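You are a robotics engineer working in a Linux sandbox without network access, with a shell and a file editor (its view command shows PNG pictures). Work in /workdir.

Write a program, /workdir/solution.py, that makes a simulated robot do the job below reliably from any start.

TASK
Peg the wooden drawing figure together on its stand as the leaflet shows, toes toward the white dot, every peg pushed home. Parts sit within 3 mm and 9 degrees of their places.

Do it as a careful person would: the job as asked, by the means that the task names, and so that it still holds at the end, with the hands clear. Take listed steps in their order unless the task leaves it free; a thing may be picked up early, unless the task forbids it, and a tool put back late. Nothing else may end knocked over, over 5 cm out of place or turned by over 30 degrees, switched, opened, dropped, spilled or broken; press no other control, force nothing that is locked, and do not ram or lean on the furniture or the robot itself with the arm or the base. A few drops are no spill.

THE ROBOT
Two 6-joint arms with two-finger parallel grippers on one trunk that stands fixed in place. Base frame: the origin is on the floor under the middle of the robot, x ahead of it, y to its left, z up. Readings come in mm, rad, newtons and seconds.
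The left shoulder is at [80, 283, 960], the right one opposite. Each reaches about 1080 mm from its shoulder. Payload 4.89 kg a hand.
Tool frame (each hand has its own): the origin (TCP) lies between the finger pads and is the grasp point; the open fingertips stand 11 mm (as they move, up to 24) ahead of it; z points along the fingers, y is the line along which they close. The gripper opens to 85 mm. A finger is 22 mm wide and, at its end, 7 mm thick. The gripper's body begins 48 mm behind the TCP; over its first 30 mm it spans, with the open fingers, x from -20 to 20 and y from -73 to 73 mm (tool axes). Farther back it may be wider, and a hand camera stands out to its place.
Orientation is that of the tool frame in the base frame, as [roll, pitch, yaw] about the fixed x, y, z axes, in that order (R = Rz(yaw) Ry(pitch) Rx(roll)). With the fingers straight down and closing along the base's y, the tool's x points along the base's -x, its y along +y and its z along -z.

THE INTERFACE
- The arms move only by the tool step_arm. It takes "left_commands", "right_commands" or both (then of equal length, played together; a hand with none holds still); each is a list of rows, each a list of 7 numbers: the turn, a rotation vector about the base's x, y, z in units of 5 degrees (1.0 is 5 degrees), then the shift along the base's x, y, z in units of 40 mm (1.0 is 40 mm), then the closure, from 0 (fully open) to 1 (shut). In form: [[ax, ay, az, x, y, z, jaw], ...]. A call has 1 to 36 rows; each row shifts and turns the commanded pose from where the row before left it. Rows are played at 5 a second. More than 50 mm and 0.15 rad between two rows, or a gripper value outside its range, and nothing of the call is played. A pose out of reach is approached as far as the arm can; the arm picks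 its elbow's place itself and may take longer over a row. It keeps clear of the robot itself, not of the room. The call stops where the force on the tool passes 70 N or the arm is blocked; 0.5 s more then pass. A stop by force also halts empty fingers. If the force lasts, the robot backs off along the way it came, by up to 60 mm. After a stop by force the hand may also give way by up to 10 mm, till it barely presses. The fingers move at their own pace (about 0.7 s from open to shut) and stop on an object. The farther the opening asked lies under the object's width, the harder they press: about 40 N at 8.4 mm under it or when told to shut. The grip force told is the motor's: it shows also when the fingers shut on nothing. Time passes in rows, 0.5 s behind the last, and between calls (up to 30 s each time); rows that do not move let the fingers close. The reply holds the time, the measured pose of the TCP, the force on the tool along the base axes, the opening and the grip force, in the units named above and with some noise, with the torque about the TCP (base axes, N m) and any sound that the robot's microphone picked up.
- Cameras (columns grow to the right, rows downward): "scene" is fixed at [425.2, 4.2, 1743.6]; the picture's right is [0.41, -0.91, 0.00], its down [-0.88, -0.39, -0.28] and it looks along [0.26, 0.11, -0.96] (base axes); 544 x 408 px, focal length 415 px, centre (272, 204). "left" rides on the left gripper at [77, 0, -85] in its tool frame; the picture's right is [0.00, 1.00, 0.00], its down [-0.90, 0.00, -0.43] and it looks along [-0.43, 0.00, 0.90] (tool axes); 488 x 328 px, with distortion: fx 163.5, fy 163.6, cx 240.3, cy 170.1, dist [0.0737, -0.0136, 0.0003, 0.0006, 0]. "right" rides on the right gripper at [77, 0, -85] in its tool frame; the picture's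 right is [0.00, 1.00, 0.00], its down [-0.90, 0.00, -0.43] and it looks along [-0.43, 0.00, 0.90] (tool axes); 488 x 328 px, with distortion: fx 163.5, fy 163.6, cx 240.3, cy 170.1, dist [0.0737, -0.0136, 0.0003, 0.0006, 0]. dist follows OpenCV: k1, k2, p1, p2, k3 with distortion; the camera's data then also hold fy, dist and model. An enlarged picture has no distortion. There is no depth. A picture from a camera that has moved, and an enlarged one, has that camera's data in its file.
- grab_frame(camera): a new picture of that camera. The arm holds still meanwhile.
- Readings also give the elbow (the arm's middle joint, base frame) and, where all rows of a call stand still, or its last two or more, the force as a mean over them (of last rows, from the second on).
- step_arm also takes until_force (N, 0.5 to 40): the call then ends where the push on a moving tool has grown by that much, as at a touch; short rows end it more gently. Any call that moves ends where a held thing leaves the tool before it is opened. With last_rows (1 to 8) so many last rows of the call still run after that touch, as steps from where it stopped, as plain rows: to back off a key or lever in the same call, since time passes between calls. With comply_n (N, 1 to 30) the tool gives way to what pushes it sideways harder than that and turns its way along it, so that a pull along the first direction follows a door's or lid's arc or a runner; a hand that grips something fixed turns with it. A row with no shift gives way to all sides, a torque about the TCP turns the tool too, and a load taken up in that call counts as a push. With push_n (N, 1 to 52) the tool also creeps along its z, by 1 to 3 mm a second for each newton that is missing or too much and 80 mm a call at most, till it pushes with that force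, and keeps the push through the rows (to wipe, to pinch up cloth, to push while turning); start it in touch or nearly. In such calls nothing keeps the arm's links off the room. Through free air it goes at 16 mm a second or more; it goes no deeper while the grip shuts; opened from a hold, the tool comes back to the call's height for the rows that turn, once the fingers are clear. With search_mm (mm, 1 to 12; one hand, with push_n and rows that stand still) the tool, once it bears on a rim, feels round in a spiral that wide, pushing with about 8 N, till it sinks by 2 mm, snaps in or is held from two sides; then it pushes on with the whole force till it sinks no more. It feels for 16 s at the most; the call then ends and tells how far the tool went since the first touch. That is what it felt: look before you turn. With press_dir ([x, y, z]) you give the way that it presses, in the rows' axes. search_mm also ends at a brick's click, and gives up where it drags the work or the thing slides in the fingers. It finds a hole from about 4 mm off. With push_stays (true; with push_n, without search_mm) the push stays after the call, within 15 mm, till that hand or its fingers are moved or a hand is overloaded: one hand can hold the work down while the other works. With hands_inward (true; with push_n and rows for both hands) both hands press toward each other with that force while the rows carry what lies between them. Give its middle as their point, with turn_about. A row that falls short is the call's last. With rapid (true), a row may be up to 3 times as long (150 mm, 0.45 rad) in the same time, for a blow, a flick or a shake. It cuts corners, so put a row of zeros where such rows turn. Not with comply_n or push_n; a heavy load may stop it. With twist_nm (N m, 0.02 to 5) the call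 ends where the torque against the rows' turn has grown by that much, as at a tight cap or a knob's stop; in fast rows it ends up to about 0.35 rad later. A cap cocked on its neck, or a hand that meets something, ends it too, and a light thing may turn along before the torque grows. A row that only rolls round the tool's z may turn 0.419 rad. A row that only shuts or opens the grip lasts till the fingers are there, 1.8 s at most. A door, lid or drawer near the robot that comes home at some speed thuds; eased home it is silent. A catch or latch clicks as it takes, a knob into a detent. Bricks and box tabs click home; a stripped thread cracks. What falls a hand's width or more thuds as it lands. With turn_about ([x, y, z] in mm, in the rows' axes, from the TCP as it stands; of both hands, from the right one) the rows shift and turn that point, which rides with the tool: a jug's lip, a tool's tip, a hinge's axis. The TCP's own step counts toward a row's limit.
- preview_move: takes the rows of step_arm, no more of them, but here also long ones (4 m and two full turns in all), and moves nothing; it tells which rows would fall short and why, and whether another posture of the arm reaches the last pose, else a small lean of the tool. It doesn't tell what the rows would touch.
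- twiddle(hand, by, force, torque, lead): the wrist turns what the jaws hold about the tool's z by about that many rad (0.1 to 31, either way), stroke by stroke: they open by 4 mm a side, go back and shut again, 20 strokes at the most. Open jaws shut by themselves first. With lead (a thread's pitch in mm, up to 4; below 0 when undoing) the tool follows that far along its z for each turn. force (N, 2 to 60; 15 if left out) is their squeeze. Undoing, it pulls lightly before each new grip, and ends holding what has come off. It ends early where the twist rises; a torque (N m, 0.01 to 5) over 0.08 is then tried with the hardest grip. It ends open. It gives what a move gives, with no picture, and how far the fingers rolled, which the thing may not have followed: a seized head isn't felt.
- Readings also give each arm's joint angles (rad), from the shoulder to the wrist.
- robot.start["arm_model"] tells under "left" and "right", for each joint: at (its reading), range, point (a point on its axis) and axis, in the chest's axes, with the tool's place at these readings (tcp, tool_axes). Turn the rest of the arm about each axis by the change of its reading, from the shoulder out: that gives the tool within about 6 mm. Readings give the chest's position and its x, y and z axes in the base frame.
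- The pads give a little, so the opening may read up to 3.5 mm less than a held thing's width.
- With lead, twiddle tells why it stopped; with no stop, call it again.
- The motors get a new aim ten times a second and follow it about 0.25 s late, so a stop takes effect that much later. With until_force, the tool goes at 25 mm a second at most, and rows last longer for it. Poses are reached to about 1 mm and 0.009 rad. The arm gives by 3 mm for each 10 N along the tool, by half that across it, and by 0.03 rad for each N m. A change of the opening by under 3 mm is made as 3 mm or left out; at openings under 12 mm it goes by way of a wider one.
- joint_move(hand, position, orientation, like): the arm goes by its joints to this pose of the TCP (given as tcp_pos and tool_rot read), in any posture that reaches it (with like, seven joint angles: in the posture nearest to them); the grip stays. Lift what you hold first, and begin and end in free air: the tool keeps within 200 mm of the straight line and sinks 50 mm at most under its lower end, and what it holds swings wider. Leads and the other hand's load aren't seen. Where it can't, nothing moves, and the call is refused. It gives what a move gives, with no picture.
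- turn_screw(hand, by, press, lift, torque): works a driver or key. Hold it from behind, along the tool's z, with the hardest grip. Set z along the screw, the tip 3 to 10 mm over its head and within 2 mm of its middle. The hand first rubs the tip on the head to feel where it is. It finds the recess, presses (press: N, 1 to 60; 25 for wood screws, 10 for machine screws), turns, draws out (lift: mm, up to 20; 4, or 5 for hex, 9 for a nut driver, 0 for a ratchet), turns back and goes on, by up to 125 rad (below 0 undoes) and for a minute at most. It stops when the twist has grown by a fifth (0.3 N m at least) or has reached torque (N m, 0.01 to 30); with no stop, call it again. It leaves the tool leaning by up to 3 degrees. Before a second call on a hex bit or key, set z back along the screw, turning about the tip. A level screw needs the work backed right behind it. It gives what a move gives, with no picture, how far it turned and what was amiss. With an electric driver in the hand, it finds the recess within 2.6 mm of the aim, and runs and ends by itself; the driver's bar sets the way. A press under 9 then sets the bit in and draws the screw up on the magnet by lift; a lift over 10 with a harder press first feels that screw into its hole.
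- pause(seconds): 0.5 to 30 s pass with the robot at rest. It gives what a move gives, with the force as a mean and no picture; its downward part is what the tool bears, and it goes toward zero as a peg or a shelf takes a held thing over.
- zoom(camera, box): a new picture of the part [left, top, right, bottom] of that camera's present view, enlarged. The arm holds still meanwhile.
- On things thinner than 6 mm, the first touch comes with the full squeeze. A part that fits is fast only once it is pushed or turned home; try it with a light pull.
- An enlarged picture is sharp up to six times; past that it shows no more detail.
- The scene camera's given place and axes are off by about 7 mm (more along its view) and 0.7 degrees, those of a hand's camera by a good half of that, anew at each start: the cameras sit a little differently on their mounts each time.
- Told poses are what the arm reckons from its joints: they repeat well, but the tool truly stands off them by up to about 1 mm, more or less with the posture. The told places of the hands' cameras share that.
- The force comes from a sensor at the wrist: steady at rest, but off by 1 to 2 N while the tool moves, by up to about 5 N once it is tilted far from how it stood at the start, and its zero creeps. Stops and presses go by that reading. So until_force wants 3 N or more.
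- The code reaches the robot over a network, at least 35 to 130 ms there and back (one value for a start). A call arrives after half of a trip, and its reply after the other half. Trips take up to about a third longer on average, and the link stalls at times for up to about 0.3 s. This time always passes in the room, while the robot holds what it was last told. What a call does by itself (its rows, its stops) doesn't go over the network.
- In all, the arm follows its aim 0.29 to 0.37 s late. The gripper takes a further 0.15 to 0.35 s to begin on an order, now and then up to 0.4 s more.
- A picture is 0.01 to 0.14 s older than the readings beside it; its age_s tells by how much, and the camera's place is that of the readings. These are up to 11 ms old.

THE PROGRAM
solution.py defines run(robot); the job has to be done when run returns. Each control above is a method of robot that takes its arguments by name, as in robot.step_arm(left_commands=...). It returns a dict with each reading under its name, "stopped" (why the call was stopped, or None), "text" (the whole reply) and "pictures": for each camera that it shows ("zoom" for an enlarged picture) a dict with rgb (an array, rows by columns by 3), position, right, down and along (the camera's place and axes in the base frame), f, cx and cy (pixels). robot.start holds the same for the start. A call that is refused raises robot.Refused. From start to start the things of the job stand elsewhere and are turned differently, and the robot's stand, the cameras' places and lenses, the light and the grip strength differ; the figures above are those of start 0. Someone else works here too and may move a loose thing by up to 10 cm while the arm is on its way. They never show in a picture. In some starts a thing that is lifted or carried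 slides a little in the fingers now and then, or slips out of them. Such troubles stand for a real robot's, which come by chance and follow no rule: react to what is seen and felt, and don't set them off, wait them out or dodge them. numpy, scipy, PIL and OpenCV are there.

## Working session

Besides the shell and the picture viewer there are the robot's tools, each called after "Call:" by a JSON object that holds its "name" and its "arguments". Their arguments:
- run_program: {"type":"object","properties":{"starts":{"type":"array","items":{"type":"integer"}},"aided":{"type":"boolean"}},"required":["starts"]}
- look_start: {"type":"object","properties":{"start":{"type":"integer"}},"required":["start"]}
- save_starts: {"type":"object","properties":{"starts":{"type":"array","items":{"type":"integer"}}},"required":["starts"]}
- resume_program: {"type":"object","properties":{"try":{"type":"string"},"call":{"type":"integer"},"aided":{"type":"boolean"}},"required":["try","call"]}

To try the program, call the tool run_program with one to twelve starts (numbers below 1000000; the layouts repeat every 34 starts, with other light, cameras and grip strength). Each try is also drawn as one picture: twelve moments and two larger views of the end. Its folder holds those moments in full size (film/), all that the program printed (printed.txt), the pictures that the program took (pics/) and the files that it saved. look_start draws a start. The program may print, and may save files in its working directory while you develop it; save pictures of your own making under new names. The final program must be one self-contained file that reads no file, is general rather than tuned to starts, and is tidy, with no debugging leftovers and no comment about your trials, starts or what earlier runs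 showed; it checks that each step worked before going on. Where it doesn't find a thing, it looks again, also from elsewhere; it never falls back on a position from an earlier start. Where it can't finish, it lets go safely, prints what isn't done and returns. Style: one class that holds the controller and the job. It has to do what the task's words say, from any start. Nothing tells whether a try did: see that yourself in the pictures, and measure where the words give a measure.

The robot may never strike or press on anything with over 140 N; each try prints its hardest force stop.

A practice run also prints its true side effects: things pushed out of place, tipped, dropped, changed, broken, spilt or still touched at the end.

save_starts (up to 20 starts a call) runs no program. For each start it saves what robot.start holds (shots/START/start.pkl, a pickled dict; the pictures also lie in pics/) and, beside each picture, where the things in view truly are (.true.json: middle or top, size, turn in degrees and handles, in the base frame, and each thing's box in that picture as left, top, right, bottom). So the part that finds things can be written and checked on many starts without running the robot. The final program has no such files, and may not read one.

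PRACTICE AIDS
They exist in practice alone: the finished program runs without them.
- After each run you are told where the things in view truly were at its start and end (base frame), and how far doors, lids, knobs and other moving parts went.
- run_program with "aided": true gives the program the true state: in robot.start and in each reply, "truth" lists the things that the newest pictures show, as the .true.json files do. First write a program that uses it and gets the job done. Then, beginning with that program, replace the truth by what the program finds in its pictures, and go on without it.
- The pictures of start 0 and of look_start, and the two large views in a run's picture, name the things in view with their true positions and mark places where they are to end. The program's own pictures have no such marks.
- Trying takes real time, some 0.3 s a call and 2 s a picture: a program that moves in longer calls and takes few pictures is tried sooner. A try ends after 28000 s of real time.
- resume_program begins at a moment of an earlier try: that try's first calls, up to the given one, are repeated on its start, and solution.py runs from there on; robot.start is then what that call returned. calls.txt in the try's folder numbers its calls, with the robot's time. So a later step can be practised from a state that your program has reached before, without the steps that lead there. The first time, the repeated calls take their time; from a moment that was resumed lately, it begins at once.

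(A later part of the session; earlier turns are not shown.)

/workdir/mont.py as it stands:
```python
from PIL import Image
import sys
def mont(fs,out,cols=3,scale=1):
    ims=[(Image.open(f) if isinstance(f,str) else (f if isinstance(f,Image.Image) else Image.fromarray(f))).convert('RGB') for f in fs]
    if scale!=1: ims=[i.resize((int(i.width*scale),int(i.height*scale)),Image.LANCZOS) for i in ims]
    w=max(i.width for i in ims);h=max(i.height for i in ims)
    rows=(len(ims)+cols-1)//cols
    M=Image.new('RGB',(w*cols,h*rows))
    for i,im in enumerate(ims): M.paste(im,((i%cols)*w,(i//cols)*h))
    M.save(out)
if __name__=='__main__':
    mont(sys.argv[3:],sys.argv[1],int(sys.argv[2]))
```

```bash
cd /workdir; wc -l dev/p[1-9]_*.py dev/core.py; cat solution.py; ls; cat dev/exp.py
```

```text
   323 dev/p1_geometry.py
   183 dev/p2_arm.py
   288 dev/p3_vision.py
   251 dev/p4_survey.py
   463 dev/p5_robot.py
   244 dev/p6_plan.py
   649 dev/p7_job.py
  2401 dev/core.py
  4802 total
import sys, os; sys.path.insert(0,'/workdir/dev')
from exp import *
SAB={}
PUSH={39:['forearm','neck','shin','beret','hand'],40:['upper arm','forearm','hand','foot','thigh']}
class Sab(Builder):
    todo=None
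    def advance(self):
        if self.todo and len(self.figure)==self.todo[0] and not any(self.held.values()):
            d=self.todo[1]; self.todo=None
            pelvis=self.pegged('pelvis')[0]; keep=[b.T for b in self.figure]
            grip=self.grip_in_place(pelvis,pelvis.T); self.log('grip',grip); self.log('SABOTAGE',d)
            pelvis.T=grip.source
            self.go_before(grip)
            if self.get_hold(grip):
                motion=shift(d*self.stand.T[:3,1])
                self.line(grip.hand,motion@self.tool(grip.hand),1)
                self.rest(); self.log('force',fm(self.force(grip.hand)))
                self.let_go(grip)
            put(self.figure,keep)
            return False
        return Builder.advance(self)
    def refind(self,kind,near):
        self.find_missing(kind)
        p=min((p for p in self.loose if p.kind==kind),key=lambda p:norm(middle(p)-near))
        n=sum(map(len,self.usable_holds(p,self.site(p,p.T)).values()))
        gap=self.room(but=[p]).cloud.fine.query(apply(p.T,p.shape.skin))[0].min()
        self.log('FOUND',kind,fm(middle(p)),'moved',fm(middle(p)-near),'axis',fm(p.T[:3,2],2),'holds',n,'gap',float(gap))
        return p
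    def to_wall(self,kind):
        part=[p for p in self.loose if p.kind==kind][0]; sh=part.shape
        up=sh.rests[0]; room=self.room(but=[part]); src=self.site(part,part.T)
        others=self.room(but=[part,*self.racks]).cloud.fine
        for _ in range(400):
            rack=self.racks[self.random.integers(6)]; s=self.random.choice([-1,1])
            T=swing(up,Z)@shift(-sh.centre); a=T[:3,2] if abs(up[2])<.9 else X
            T=spin((self.random.choice([-1,1])*np.pi/2-np.arctan2(a[1],a[0]))*Z)@T
            c=apply(T,sh.corners); T=shift([rack.T[0,3]+s*(20+19+(-s*c[:,0]).max()),rack.T[1,3]+self.random.uniform(-70,70),self.board[2,3]-c[:,2].min()])@T
            if others.query(apply(T,sh.skin))[0].min()<18 or not on_board(self.board,point(T,sh.centre),-15): continue
            g=self.best_grip(part,src,self.site(part,T,room))
            if np.isfinite(g.cost): break
            g=self.best_grip(part,src,self.site(part,shift(4*Z)@T,room))
            if np.isfinite(g.cost): break
        else: raise Setback('no place')
        g.stays=True; self.log('detour',g); self.take(g); self.lay_down(g)
        if not among(part,self.loose): part=self.refind(kind,middle(part))
        strokes=self.strokes; self.strokes=lambda *a:(x for x in strokes(*a) if not x[3])
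        stroke=self.best_stroke(part,-s*X,20.0,(self.room(),self.room(but=[part])))
        del self.strokes
        self.plan_push=lambda p:stroke
        try: self.push_clear(part)
        finally: del self.plan_push
        part=self.refind(kind,middle(part))
        for k in range(2):
            self.push_clear(part)
            part=self.refind(kind,middle(part))
            if sum(map(len,self.usable_holds(part,self.site(part,part.T)).values()))>20: break
def run(robot):
    s=int(os.getcwd().split('start')[-1])
    b=Sab(Counted(robot)); b.todo=SAB.get(s)
    if s in PUSH:
        b.advance()
        for kind in PUSH[s]:
            b.attempt(lambda:b.to_wall(kind)); b.attempt(b.withdraw)
        return
    b.work()
__pycache__
dev
mont.py
pics
runs
shots
solution.py
start0
tmp.png
tr.py
v.png
from debug import *
sys.path.insert(0,'/workdir')
from mont import mont
def off(A,B): return np.r_[np.degrees(turn_between(A,B)),B[:3,3]-A[:3,3]]
def local(A,B): M=inv(A)@B; return np.r_[np.degrees(turn_between(np.eye(4),M)),M[:3,3]]
def tilt(T): return int(np.degrees(np.arccos(np.clip(T[2,2],-1,1))))
def fm(v,n=1): return '['+' '.join(f'{x:.{n}f}' for x in np.ravel(v))+']'
def describe(g):
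    if g is None or not np.isfinite(g.cost): return 'none'
    H=g.hold; lean=np.degrees(np.arccos(np.clip(-H.tool[2,2],-1,1))); c=point(inv(H.tool),H.contact)
    return f'{g.part.kind} at{fm(middle(g.part),0)} t{tilt(g.part.T)}>{tilt(g.target)} {g.hand[0]}{lean:.0f}/w{H.width:.0f}/d{fingertip(H.width)-c[2]:.0f}/x{c[0]:.0f}={g.cost:.1f}'
COUNT=[0]
def say(b,*a): print(f"{b.robot.n} t{b.readings['time']:.0f}",*a,file=open('log.txt','a'))
def pic(b,tag,views,bodies,centre,r=42):
    os.makedirs('dbg',exist_ok=True)
    ims=[draw(v,bodies,b.bodies(),crop=(centre,r,300)) for v in views]
    cv2.imwrite(f'dbg/{b.robot.n:04d}_{tag}.jpg',np.concatenate(ims,1)[...,::-1])
def log(b,what,*a):
    if what in('grip','detour'): say(b,what.upper(),describe(a[0]))
    elif what=='before': COUNT[0]=a[0].T
    elif what=='look':
        part,view,m=a; say(b,' ',what,f'{m:.2f}',fm(local(COUNT[0],part.T))); pic(b,what,[view],[part],middle(part))
    elif what=='held':
        g,views,T0=a; part=g.part
        if len(views)==1 or norm(local(T0,part.T))>4: say(b,' ',what,f'{match(part,views,b.bodies(),.5):.2f}',fm(local(T0,part.T)),f'gap {b.gap(g.hand)}'); pic(b,what,views,[part],middle(part))
    elif what in('sight','depth','seat'):
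        g,views=a[:2]; S=b.socket(g); extra=[fm(p,0) for p in a[2]] if what=='sight' else [str(x)[:17] if not isinstance(x,float) else round(x,2) for x in a[2:]]
        if what=='depth': extra.append(fm(b.readings[g.hand+'_force']))
        say(b,' ',what,fm(local(S,g.part.T)),*extra); pic(b,what,views,b.figure+[g.part],S[:3,3]+6*S[:3,2])
        if os.path.exists('/workdir/KEEP'): P(open(f'dbg/{b.robot.n:04d}_{what}.pkl','wb')).dump(([pack(v) for v in views],b.figure,g.part))
    elif what=='step':
        checkpoint(b,f'{b.robot.n}')
        if os.path.exists('/workdir/STOP'): raise SystemExit
    elif what=='inspect':
        views,gone=a; S=b.stand.T
        say(b,' inspect gone',[g.kind for g in gone],' '.join(f'{p.kind}:{match(p,views,b.bodies(),.7):.2f}' for p in b.figure))
        for p in b.figure[1:]:
            m=local(b.socket(p.grip),p.T); say(b,'    ',p.kind,fm(m),fm(point(inv(S),middle(p))))
        os.makedirs('dbg',exist_ok=True); c=np.mean([middle(p) for p in b.figure],0)
        cv2.imwrite(f'dbg/{b.robot.n:04d}_inspect.jpg',np.concatenate([draw(v,b.figure,b.bodies(),crop=(c,200,600)) for v in views],1)[...,::-1])
        P(open(f'dbg/{b.robot.n:04d}_inspect.pkl','wb')).dump(([pack(v) for v in views],b.figure,None))
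    elif what=='SETBACK':
        import traceback; say(b,' ',what,type(a[0]).__name__,str(a[0])[:110])
        if type(a[0]) is not Setback: traceback.print_exc(file=open('log.txt','a'))
    else: say(b,' ',what,*[round(x,2) if isinstance(x,float) else str(x)[:90] for x in a])
Builder.log=log
def resume(robot,path):
    b=restore(robot,path)
    b.holds={kind: ways_to_hold(KIT[kind]) for kind, _, _ in STEPS}
    for k,v in dict(straightenings=0,checked=False,trouble='',amiss=[],last_seen=[],doubted=ORIGIN,figure_in_doubt=False,grip=None).items():
        if not hasattr(b,k): setattr(b,k,v)
    return b
def fresh(robot): return Builder(Counted(robot))
```

```bash
cd /workdir; cat dev/p1_geometry.py dev/p2_arm.py
```

```text
"""Pegs the wooden drawing figure together on its stand. Lengths are in mm, angles in rad."""
import functools
import itertools
from types import SimpleNamespace

import cv2
import numpy as np
from scipy import ndimage, sparse
from scipy.spatial import ConvexHull, cKDTree
from scipy.spatial.transform import Rotation

X, Y, Z = np.eye(3)
ORIGIN = np.zeros(3)
rad = np.radians


# ---------------------------------------------------------------- poses (4 x 4 matrices)

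def norm(v):
    return np.sqrt(np.einsum("...i,...i", v, v))


def cross(a, b):
    return a[..., [1, 2, 0]] * b[..., [2, 0, 1]] - a[..., [2, 0, 1]] * b[..., [1, 2, 0]]


def unit(v):
    v = np.asarray(v, float)
    return v / np.maximum(norm(v), 1e-12)[..., None]


def frame(axes=np.eye(3), origin=(0, 0, 0)):
    axes, origin = np.asarray(axes, float), np.asarray(origin, float)
    T = np.zeros(np.broadcast_shapes(axes.shape[:-2], origin.shape[:-1]) + (4, 4))
    T[..., :3, :3], T[..., :3, 3], T[..., 3, 3] = axes, origin, 1
    return T


def shift(v):
    return frame(origin=v)


def spin(rotvec):
    rotvec = np.array(rotvec, float)
    return frame(Rotation.from_rotvec(rotvec.reshape(-1, 3)).as_matrix().reshape(rotvec.shape + (3,)))


def inv(T):
    return np.linalg.inv(T)


def apply(T, points):
    """Points (m, 3) under one pose or many: (..., m, 3)."""
    return points @ np.swapaxes(T[..., :3, :3], -1, -2) + T[..., None, :3, 3]


def point(T, p):
    return T[..., :3, :3] @ np.asarray(p, float) + T[..., :3, 3]


def turn_between(A, B):
    """The rotation vector, in base axes, that turns pose A into pose B."""
    return Rotation.from_matrix(B[..., :3, :3] @ np.swapaxes(A[..., :3, :3], -1, -2)).as_rotvec()


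def nudged(T, twist, centre):
    """Pose T turned by twist[:3] about the point centre and shifted by twist[3:]."""
    return shift(centre + twist[..., 3:]) @ spin(twist[..., :3]) @ shift(-centre) @ T


def swing(a, b):
    """The least turn that takes direction a to direction b."""
    axis = cross(a, b)
    angle = np.arctan2(norm(axis), a @ b)
    return spin(angle * unit(axis if norm(axis) > 1e-9 else cross(a, np.array([0.6, 0.8, 0.1]))))


def angle_between(a, b):
    return np.arccos(np.clip((unit(a) * unit(b)).sum(-1), -1, 1))


def bearing(azimuth, elevation=0.0):
    azimuth, elevation = np.broadcast_arrays(azimuth, elevation)
    return np.stack([np.cos(azimuth) * np.cos(elevation), np.sin(azimuth) * np.cos(elevation),
                     np.sin(elevation)], -1)


def grid(*axes):
    return np.stack(np.meshgrid(*axes, indexing="ij"), -1).reshape(-1, len(axes)).astype(float)


def among(item, items):
    return any(item is one for one in items)


def without(item, items):
    return [one for one in items if one is not item]


def thinned(points, cell):
    return points[np.unique(np.floor(points / cell).astype(int), axis=0, return_index=True)[1]]


# ---------------------------------------------------------------- the kit

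LIGHT, BROWN, RED, MAHOGANY, WHITE, DARK = range(6)
PEG = 10.0                      # length of every peg
HIP = 12.5                      # half the distance between the legs
STAND_HEIGHT, BOARD_HEIGHT, RACK_HEIGHT = 20.0, 8.0, 12.0
BOARD = np.array([165.0, 380.0])                # half the size of the felt board
RACK_PLACES = grid((-89, 6, 101), (-235, 235), [RACK_HEIGHT])       # on the board
SHOULDERS = [shift([29.05 * s, 0, 38.4]) @ spin(rad(30) * s * Y) @ shift(7 * Z) for s in (-1, 1)]
CIRCLE = bearing(np.arange(32) * np.pi / 16)
ANY_TURN = spin(np.arange(24)[:, None] * Z * np.pi / 12)


def loft(*rings):
    """Points on level circles, each given as (height, radius)."""
    return np.concatenate([radius * CIRCLE + height * Z for height, radius in rings])


def oval(flatness, *rings):
    return loft(*rings) * [1, flatness, 1]


def ball(height, radius, low, high):
    """A ball on the z axis, cut off flat at the heights low and high."""
    ends = np.arcsin(np.clip((np.array([low, high]) - height) / radius, -0.999, 0.999))
    return loft(*[(height + radius * np.sin(a), radius * np.cos(a)) for a in np.linspace(*ends, 11)])


def rounded(corners, radius):
    return (corners[:, None] + radius * unit(grid(*[(-1, -0.4, 0.4, 1)] * 3))).reshape(-1, 3)


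def solid(points, paint=LIGHT):
    """A convex piece of a thing."""
    hull = ConvexHull(points)
    points = points[hull.vertices]
    centre = (points.min(0) + points.max(0)) / 2
    return SimpleNamespace(points=points, paint=paint, facing=None, centre=centre,
                           radius=norm(points - centre).max(),
                           planes=np.unique(hull.equations.round(4), axis=0))


def mark(points, facing, paint, owner=0):
    """A flat convex patch on piece number owner; its rim shows from the side it is facing."""
    return SimpleNamespace(points=points, paint=paint, owner=owner,
                           facing=np.broadcast_to(facing, points.shape))


def hole(mouth, owner):
    """The bore of a peg hole, where it begins under the countersink."""
    return mark(apply(mouth, loft((-1.3, 2.52))), unit(Z - CIRCLE) @ mouth[:3, :3].T, DARK, owner)


def peg(x=0.0):
    return solid(loft((-PEG, 1.65), (1.2 - PEG, 2.55), (0, 2.55)) + x * X)


def depth_in(piece, points):
    return -(points @ piece.planes[:, :3].T + piece.planes[:, 3]).max(-1)


def make_shape(pieces, fold=0, sockets=(), grips=(), rims=(), cell=2.0):
    """fold: in how many turns about z the thing looks the same (0: round).

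    grips: (a point between the pads, the closing direction, a cost), in the thing's own axes.
    rims: more points, beyond the pieces, that the fingers have to reckon with.
    """
    solids = [piece for piece in pieces if piece.facing is None]
    corners = np.concatenate([piece.points for piece in solids])
    low, high = corners.min(0), corners.max(0)
    cells = grid(*[np.arange(-n, n + 1) * cell for n in np.ceil((high - low) / 2 / cell)]) + (low + high) / 2
    depths = np.stack([depth_in(piece, cells) for piece in solids])
    inside, nearest = depths.max(0) > 0, depths.argmax(0)
    skin = [thinned(corners, cell), *rims]
    for k, piece in enumerate(solids):
        near = cells[(nearest == k) & (np.abs(depths[k]) < cell / 2)]
        plane = piece.planes[(near @ piece.planes[:, :3].T + piece.planes[:, 3]).argmax(1)]
        skin.append(near - plane[:, :3] * ((near * plane[:, :3]).sum(1) + plane[:, 3])[:, None])
    around = grid(*[np.arange(a - 8, b + 8, 2.5) for a, b in zip(low, high)])
    apart = cKDTree(np.concatenate(skin)).query(around)[0]
    outside = np.max([depth_in(piece, around) for piece in solids], 0) < 0
    paints = np.array([piece.paint for piece in solids])[nearest[inside]]
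    centre = cells[inside].mean(0)
    hull = ConvexHull(corners)
    return SimpleNamespace(
        pieces=pieces, fold=fold, sockets=list(sockets), grips=list(grips), centre=centre,
        corners=corners[hull.vertices], skin=np.concatenate(skin), core=cells[inside], paints=paints,
        halo=around[outside & (apart > 4) & (apart < 7)],
        radius=norm(corners - centre).max(), volume=inside.sum() * cell ** 3,
        turns=ANY_TURN[::24 // (fold or 24)],
        rests=resting_ways(hull, centre, fold))


def resting_ways(hull, centre, fold):
    """The directions, in a thing's own axes, that can point up when it lies at rest; lowest first."""
    planes = hull.equations
    heights = -(planes[:, :3] @ centre + planes[:, 3])
    feet = centre + heights[:, None] * planes[:, :3]
    stable = (feet @ planes[:, :3].T + planes[:, 3]).max(1) < 0.005
    ways = []
    for up in -planes[stable, :3][np.argsort(heights[stable])]:
        if fold == 0:
            up = np.array([0, np.hypot(up[0], up[1]), up[2]])
        elif fold == 2 and up @ [0.3, 1, 0] < 0:
            up = up * [-1, -1, 1]
        if all(angle_between(up, known) > rad(17) for known in ways):
            ways.append(up)
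    return ways


def lies_steady(shape, up):
    """Whether the thing, lying with that direction up, would have to rise to tip over."""
    ups = unit(up + 0.25 * apply(swing(Z, up), CIRCLE)) if shape.fold else point(spin([-0.25 * X, 0.25 * X]), up)
    heights = ((shape.centre - shape.corners) @ np.r_[[up], ups].T).max(0)
    return heights[1:].min() > heights[0] + 0.1


def limb(rings, joint, length):
    """A turned limb with a peg below and a ball, given as (height, radius), on top."""
    mouth, belly = shift(length * Z), max(rings, key=lambda ring: ring[1])[0]
    pieces = [solid(loft(*rings)), solid(ball(*joint, rings[-1][0] - 1, length), BROWN), peg(), hole(mouth, 1)]
    return make_shape(pieces, 0, [mouth], [(belly * Z, Y, 0), (0.45 * belly * Z, Y, 1), (joint[0] * Z, Y, 1.5), (belly * Z, Z, 1.5)])


def make_kit():
    def top(height):
        return shift(height * Z)

    def mirrored(rows):
        return np.array([(s * x, y, z) for x, y, z in rows for s in (-1, 1)], float)

    slots = [shift(s * HIP * X) for s in (-1, 1)]
    sole = mirrored([(x, y, z) for x, y in ((4.65, -5.75), (6.8, 19.4), (1.75, 23.95)) for z in (0, 7.05)])
    sole = rounded(sole, 1.8)
    sole[:, 2] = np.maximum(sole[:, 2], 0)
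    tenon = grid((-3.95, 3.95), (-4.85, 16.95), (-PEG, 0))
    palm = mirrored([(x, y, z) for x, z in ((3.1, 2.1), (5.45, 10.1), (4.6, 18.1), (3.1, 23.9)) for y in (-1.95, 1.95)])
    return {
        "stand": make_shape(
            [solid(loft((-16.1, 62.1), (-3.05, 62.1), (0, 58.2)), BROWN),
             mark(loft((0.28, 6.1)) + 48.1 * Y, Z, WHITE),
             *[mark(apply(slot, grid((-4.13, 4.13), (-5.13, 17.13), [0])), Z, DARK) for slot in slots]],
            1, [top(0.6) @ slot for slot in slots], cell=4.0),
        "rack": make_shape([solid(grid((-20, 20), (-105, 105), (-RACK_HEIGHT, 0)), MAHOGANY)], 2, cell=4.0),
        "foot": make_shape(
            [solid(sole), solid(ball(14.2, 7.55, 8, 20), BROWN), solid(tenon), hole(top(20), 1)],
            1, [top(20)],
            [(10 * Y + 4.5 * Z, X, 0.6), (14.5 * Z, X, 2), (14.5 * Z, Y, 2), (5 * Z, Z, 2),
             *[(9 * Y + (4.5 + 3 * up) * Z, unit(Y + 0.09 * side * X), 0.7 * abs(side) + 0.6 * up)
               for up, side in grid((0, 1), (-1, 0, 1))]]),
        "shin": limb([(0, 5.3), (20.5, 7.2), (32.3, 8.15), (43, 6.5)], (49.4, 7.4), 55),
        "thigh": limb([(0, 6.45), (26.2, 10.3), (36, 10.5), (43, 10), (46.5, 7.3)], (52.35, 9.1), 60),
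        "pelvis": make_shape(
            [solid(oval(0.64, (0, 19.15), (4, 22.6), (13, 22.1), (24, 18.1), (28, 14.2))),
             peg(-HIP), peg(HIP), hole(top(28), 0)],
            2, [top(28)], [(8 * Z, Y, 0), (8 * Z, X, 1), (9 * Z, Z, 2)]),
        "waist": make_shape(
            [solid(ball(8.8, 11.45, 0, 18), BROWN), peg(), hole(top(18), 0)],
            0, [top(18)], [(8.8 * Z, Y, 0), (4 * Z, Z, 2), *[(8.8 * Z, unit(Y + s * Z), 1) for s in (-0.5, 0.5)]]),
        "chest": make_shape(
            [solid(oval(0.68, (0, 13.3), (14, 19.3), (33, 21.6), (41, 19.55), (44, 14.1))),
             *[solid(apply(mouth, ball(-7, 8.45, -16, 0)), BROWN) for mouth in SHOULDERS],
             peg(), hole(top(44), 0), hole(SHOULDERS[0], 1), hole(SHOULDERS[1], 2)],
            2, [top(44), *SHOULDERS],
            [(31 * Z, Y, 0), (15 * Z, X, 1.5), (40 * Z, X, 1), (17 * Z, Z, 2)],
            [apply(mouth, loft((0, 7.9))) for mouth in SHOULDERS]),
        "neck": make_shape(
            [solid(loft((0, 7.55), (4.3, 5.8))), solid(loft((4.3, 5.8), (14, 6.65))), peg(), hole(top(14), 1)],
            0, [top(14)], [(12 * Z, Y, 0), (5 * Z, Y, 0.3), (2 * Z, Z, 2)]),
        "head": make_shape(
            [solid(loft((0, 5.65), (5, 9.55), (15, 12.55), (21, 13.05), (27, 11.8), (30, 9))),
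             peg(), hole(top(30), 0)],
            0, [top(30)], [(20 * Z, Y, 0), (10 * Z, Z, 2)]),
        "beret": make_shape(
            [solid(loft((0, 11.7), (3.4, 17.45), (7.2, 17.45), (11.1, 13), (12.4, 3)), RED),
             solid(loft((12, 2.2), (15.6, 1.2)), RED), peg()],
            0, [], [(5.3 * Z, Y, 0)]),
        "upper arm": limb([(0, 5.8), (13.9, 7.65), (24.8, 7.05), (32.7, 5.7)], (38.7, 6.6), 43),
        "forearm": limb([(0, 5.3), (10.5, 6.2), (18, 5.6), (25.1, 4.95)], (30.55, 5.87), 34),
        "hand": make_shape(
            [solid(rounded(palm, 2.15)), peg()],
            2, [], [(14 * Z, Y, 0), (11 * Z, X, 1), (8 * Z, Z, 2), *[(z * Z - 1.3 * Y, X, 2) for z in (11, 14)]]),
    }


KIT = make_kit()
# The leaflet's steps: the part, how many of it, and the part that it is pegged into.
STEPS = [("foot", 2, "stand"), ("shin", 2, "foot"), ("thigh", 2, "shin"), ("pelvis", 1, "thigh"),
         ("waist", 1, "pelvis"), ("chest", 1, "waist"), ("neck", 1, "chest"), ("head", 1, "neck"),
         ("beret", 1, "head"), ("upper arm", 2, "chest"), ("forearm", 2, "upper arm"), ("hand", 2, "forearm")]
LEG_PARTS = ("foot", "shin", "thigh")
SPINE = ("pelvis", "waist", "chest", "neck", "head")
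ARM_PARTS = ("upper arm", "forearm", "hand")


def thing(kind, T, shape=None):
    return SimpleNamespace(kind=kind, shape=shape or KIT[kind], T=T)


def middle(body):
    return point(body.T, body.shape.centre)


def put(bodies, poses):
    for body, T in zip(bodies, poses):
        body.T = T


def move(bodies, motion):
    put(bodies, [motion @ body.T for body in bodies])


def astride(thighs, like):
    """The pelvis's place on the two thighs, turned about as the pose like."""
    tops = [point(thigh.T, thigh.shape.sockets[0][:3, 3]) for thigh in thighs]
    x = unit(tops[1] - tops[0]) * np.sign((tops[1] - tops[0]) @ like[:3, 0])
    y = unit(cross(Z, x))
    return frame(np.stack([x, y, cross(x, y)], 1), np.mean(tops, 0))


# ---------------------------------------------------------------- the arms

SIDE = {"left": 1.0, "right": -1.0}
OTHER = {"left": "right", "right": "left"}
OPEN = 85.3                                     # the widest opening of the fingers
TIGHT = 1.0                                     # the least gap that the fingers leave to other things
BERTH = 15.0                                    # what the arm's housings leave on top of that
JOINT_LOW = np.array([-2.0, -1.2, 0.3, -1.05, 0.33, -2.97])
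JOINT_HIGH = np.array([2.0, 1.8, 2.7, 4.66, 2.81, 2.97])
PARKED = np.array([-0.5, -0.15, 1.75, 1.6, np.pi / 2, -0.5])


def forward(hand, q):
    """The tool's pose, and the links as (from, to, radius), for joint angles (..., 6)."""
    s = SIDE[hand]
    out = bearing(-s * q[..., 0])
    across = s * cross(out, Z)
    lift, bend, pitch, wrist, roll = (a[..., None] for a in (
        q[..., 1], q[..., 1] + q[..., 2], q[..., 1] + q[..., 2] - q[..., 3], q[..., 4], s * q[..., 5]))
    shoulder = np.array([60, 420 * s, 960.0]) + 0 * out
    elbow = shoulder + 425 * (np.sin(lift) * out + np.cos(lift) * Z)
    cuff = elbow + 392 * (np.sin(bend) * out + np.cos(bend) * Z)
    link = np.cos(pitch) * out - np.sin(pitch) * Z
    knuckle = cuff + 134 * across
    centre = knuckle + 100 * link
    z = np.cos(wrist) * across - s * np.sin(wrist) * cross(across, link)
    x = -np.cos(roll) * link + np.sin(roll) * cross(z, link)
    tool = frame(np.stack([x, cross(z, x), z], -1), centre + 242 * z)
    links = [(shoulder + 138 * across, elbow + 138 * across, 68, 6), (elbow, cuff, 52, 8),
             (cuff - 20 * across, knuckle, 48, 4), (knuckle - 25 * link, centre, 48, 4),
             (centre - 25 * z, centre, 48, 2), (centre + 25 * z, centre + 95 * z, 47, 3)]
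    return tool, links


def inverse(hand, tool):
    """Joint angles for tool poses (..., 4, 4), and how far they stay from their limits (< 0: no)."""
    s = SIDE[hand]
    x, z = tool[..., :3, 0], tool[..., :3, 2]
    centre = tool[..., :3, 3] - 242 * z - [60, 420 * s, 960]
    reach = np.sqrt(np.maximum(centre[..., 0] ** 2 + centre[..., 1] ** 2 - 134 ** 2, 1))
    azimuth = np.arctan2(centre[..., 1], centre[..., 0]) + s * np.arctan2(134, reach)
    out = bearing(azimuth)
    left = cross(Z, out)
    link = unit(cross(z, left))
    pitch = np.arctan2(-link[..., 2], (link * out).sum(-1))
    ahead, up = reach - 100 * np.cos(pitch), centre[..., 2] + 100 * np.sin(pitch)
    bend = np.arccos(np.clip((ahead ** 2 + up ** 2 - 425 ** 2 - 392 ** 2) / (2 * 425 * 392), -1, 1))
    lift = np.arctan2(ahead, up) - np.arctan2(392 * np.sin(bend), 425 + 392 * np.cos(bend))
    q = np.stack([-s * azimuth, lift, bend, (lift + bend - pitch + 1.335) % (2 * np.pi) - 1.335,
                  np.arccos(np.clip(-s * (z * left).sum(-1), -1, 1)),
                  s * np.arctan2((cross(link, x) * z).sum(-1), -(link * x).sum(-1))], -1)
    return q, np.minimum(q - JOINT_LOW, JOINT_HIGH - q).min(-1)


def sweep(hand, start, stop, speed=1.0):
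    """The tool's poses, row by row, as the joints turn evenly from start to stop at that share of the full speed."""
    fine = forward(hand, np.linspace(start, stop, 41))[0]
    pace = max(norm(turn_between(fine[:-1], fine[1:])).max() / 0.14,
               norm(np.diff(fine[:, :3, 3], axis=0)).max() / 46, np.abs(stop - start).max() / 40 / 0.17)
    return forward(hand, np.linspace(start, stop, int(40 * pace / speed) + 2)[1:])[0]


def fingertip(gap):
    """How far the fingertips stand ahead of the TCP."""
    return np.sqrt(58.5 ** 2 - (gap / 2 - 5.5) ** 2) - 34.4


@functools.lru_cache(64)
def gripper_balls(gap):
    """Balls (x, y, z, radius) that fill the gripper, in the tool's axes."""
    half, tip = gap / 2, fingertip(gap)
    elbow = np.array([half + 23, tip - 50])
    crank = np.array([64 - 4 * (1 - gap / OPEN), -86 + 23 * (1 - gap / OPEN)])
    side = [grid((-10.5, -5, 0, 5, 10.5), (half + 0.5, half + 6.5), [tip - 0.5], [0.5]),
            grid((-7.5, -2.5, 2.5, 7.5), [half + 3.6], tip - np.arange(3.6, 38, 5), [3.6]),
            grid((-4.5, 0, 4.5), [half + 9.2], [tip - 9.7], [3.1]),
            grid((-3, 3), [half + 8.2], tip - np.array([15, 21, 27, 33]), [5.4]),
            grid((-9, 0, 9), (half + 7, half + 21), [tip - 47], [9.5]),
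            grid((-9, 9), [0.6 * half + 8], [tip - 60], [10.5]),
            *[grid((-7, 7), [y], [z], [11]) for y, z in np.linspace(elbow, crank, 5)[1:]],
            grid([0], (14, 38), (-68, -85), [22]),
            grid([-42], [7], (-94, -111), [16.5])]
    body = [[0, 0, -118, 45], [52, 0, -114, 14], [82, 0, -99, 24]]
    return np.concatenate(side + [balls * [1, -1, 1, 1] for balls in side] + [body])


def arm_balls(hand, q, gap, load=None):
    """Centres (..., m, 3) and radii (m) of balls that fill the arm, its gripper and the points load."""
    tool, links = forward(hand, q)
    balls = gripper_balls(gap)
    if load is not None:
        balls = np.concatenate([balls, np.c_[load, np.ones(len(load))]])
    centres = [apply(tool, balls[:, :3])] + [np.moveaxis(np.linspace(a, b, n), 0, -2) for a, b, _, n in links]
    return np.concatenate(centres, -2), np.concatenate([balls[:, 3]] + [[r] * n for _, _, r, n in links])


def sight_clearance(eye, points, centres, radii):
    """By how much the lines from eye (..., 3) to points (n, 3) pass the balls: (..., n)."""
    rays, offsets = points - eye[..., None, :], centres - eye[..., None, :]
    lengths = (rays ** 2).sum(-1)[..., None]
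    dots = rays @ np.swapaxes(offsets, -1, -2)
    along = np.clip(dots / lengths, 0, 1)
    squares = (offsets ** 2).sum(-1)[..., None, :] - 2 * along * dots + along ** 2 * lengths
    return (np.sqrt(np.maximum(squares, 0)) - radii).min(-1, initial=1e3)


def ball_gaps(centres, radii, fixed, fixed_radii):
    """The least gap between each set of balls (n, m, 3) and the fixed balls."""
    keep = fixed_radii > 3
    fixed, fixed_radii = fixed[keep], fixed_radii[keep]
    squares = (centres ** 2).sum(-1)[..., None] - 2 * centres @ fixed.T + (fixed ** 2).sum(-1)
    return (np.sqrt(np.maximum(squares, 0)) - radii[:, None] - fixed_radii).min((1, 2), initial=1e3)


def make_cloud(points, cell=10.0):
    """Points to keep clear of: all of them, a few of them, and a map of how far they are at the least."""
    corner = points.min(0) - 100
    empty = np.ones(((points.max(0) + 100 - corner) / cell).astype(int), bool)
    empty[tuple(((points - corner) / cell).astype(int).T)] = False
    return SimpleNamespace(fine=cKDTree(points, compact_nodes=False), coarse=cKDTree(thinned(points, 4), compact_nodes=False),
                           corner=corner, cell=cell, distances=cell * (ndimage.distance_transform_edt(empty) - 1.74))


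def cloud_gaps(cloud, centres, radii, enough):
    """The least gap, up to enough (n), between each set of balls (n, m, 3) and the cloud."""
    cells = ((centres - cloud.corner) / cloud.cell).astype(int).clip(0, np.array(cloud.distances.shape) - 1)
    at_least = cloud.distances[cells[..., 0], cells[..., 1], cells[..., 2]] - radii
    for low, high, tree, slack in ((27, 90, cloud.coarse, 2), (6, 27, cloud.coarse, 1.5), (0, 6, cloud.fine, 0)):
        rows, balls = np.nonzero((at_least < enough[:, None]) & (enough > -3)[:, None] & (radii > low) & (radii <= high))
        bound = high + slack + max(enough.max(), 1)
        np.minimum.at(enough, rows, tree.query(centres[rows, balls], distance_upper_bound=bound)[0] - radii[balls] - slack)
    return enough


def ways_to_hold(shape):
    """Poses of the tool, in a part's own axes, in which the pads grip it; with width and cost, the best first."""
    holds = []
    for centre, closing, cost in shape.grips:
        endwise = closing[2] > 0.9
        down = Y if endwise else unit(closing * closing[2] - Z)
        if endwise:
            leans = np.arange(0, 360 / shape.fold, 30) if shape.fold else [0]
        else:
            leans = np.arange(-135 if shape.fold == 1 else 0, 136, 7.5 if shape.fold == 2 else 15)
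        for lean, depth, aside in grid(leans, (2.5, 5, 11, 18), (-7, 0, 7)):
            z = point(spin(rad(lean) * closing), down)
            axes = np.stack([cross(closing, z), closing, z], 1)
            skin = (shape.skin - centre) @ axes + [aside, 0, -depth]
            beyond = np.maximum(np.abs(skin[:, 0]) - 11, skin[:, 2])
            pinched, nearby = skin[(beyond < -0.5) & (skin[:, 2] > -37)], skin[beyond < 2.5]
            width, mid = np.ptp(pinched[:, 1]), (pinched[:, 1].min() + pinched[:, 1].max()) / 2
            sides = [pinched[s * (pinched[:, 1] - mid) > width / 2 - 0.5][:, ::2] for s in (-1, 1)]
            bite = min(np.minimum(11 - np.abs(side[:, 0]), -side[:, 1]).max() for side in sides)
            flare = np.ptp(nearby[:, 1]) - width
            if width > OPEN - 6 or flare > 1.2 or bite < 3.2 or norm(sides[0][:, None] - sides[1]).min() > 0.15 * width + 1:
                continue
            tool = frame(axes, centre + axes @ [-aside, mid, depth - fingertip(width)])
            balls = gripper_balls(round(width) + 7)
            balls = balls[balls[:, 3] > 4]
            if (norm(apply(inv(tool), shape.skin[::3])[:, None] - balls[:, :3]) - balls[:, 3]).min() > 2:
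                contact = centre + axes @ ([-aside, mid, depth] + np.insert(np.concatenate(sides).mean(0), 1, 0))
                price = (cost + 0.06 * abs(aside) + 3 / depth + flare + 0.02 * norm(contact - shape.centre)
                         + 0.3 * (lean / 90) ** 2 * (not endwise))
                holds += [(tool @ spin(turn * Z), width, contact, price) for turn in (0, np.pi)]
    layout = [("tool", float, (4, 4)), ("width", float), ("contact", float, 3), ("cost", float)]
    return np.array(sorted(holds, key=lambda hold: hold[3]), layout).view(np.recarray)


def ground_gaps(shape, holds, up):
    """How far each hold keeps the gripper off the level ground on which the part rests with that direction up."""
    ups, gaps = up @ shape.turns[:, :3, :3], np.zeros(len(holds))
    for width in np.unique(holds.width.round()):
        some, balls = holds.width.round() == width, gripper_balls(width)
        heights = apply(holds.tool[some], balls[:, :3]) @ ups.T - balls[:, 3:]
        gaps[some] = heights.min(1).max(1) - (shape.corners @ up).min()
    return gaps


def repriced(holds, extra):
    """The holds with extra costs, the best first; those that cost too much are left out."""
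    holds = holds.copy()
    holds.cost += extra
    return holds[np.argsort(holds.cost)[:np.isfinite(holds.cost).sum()]]
```

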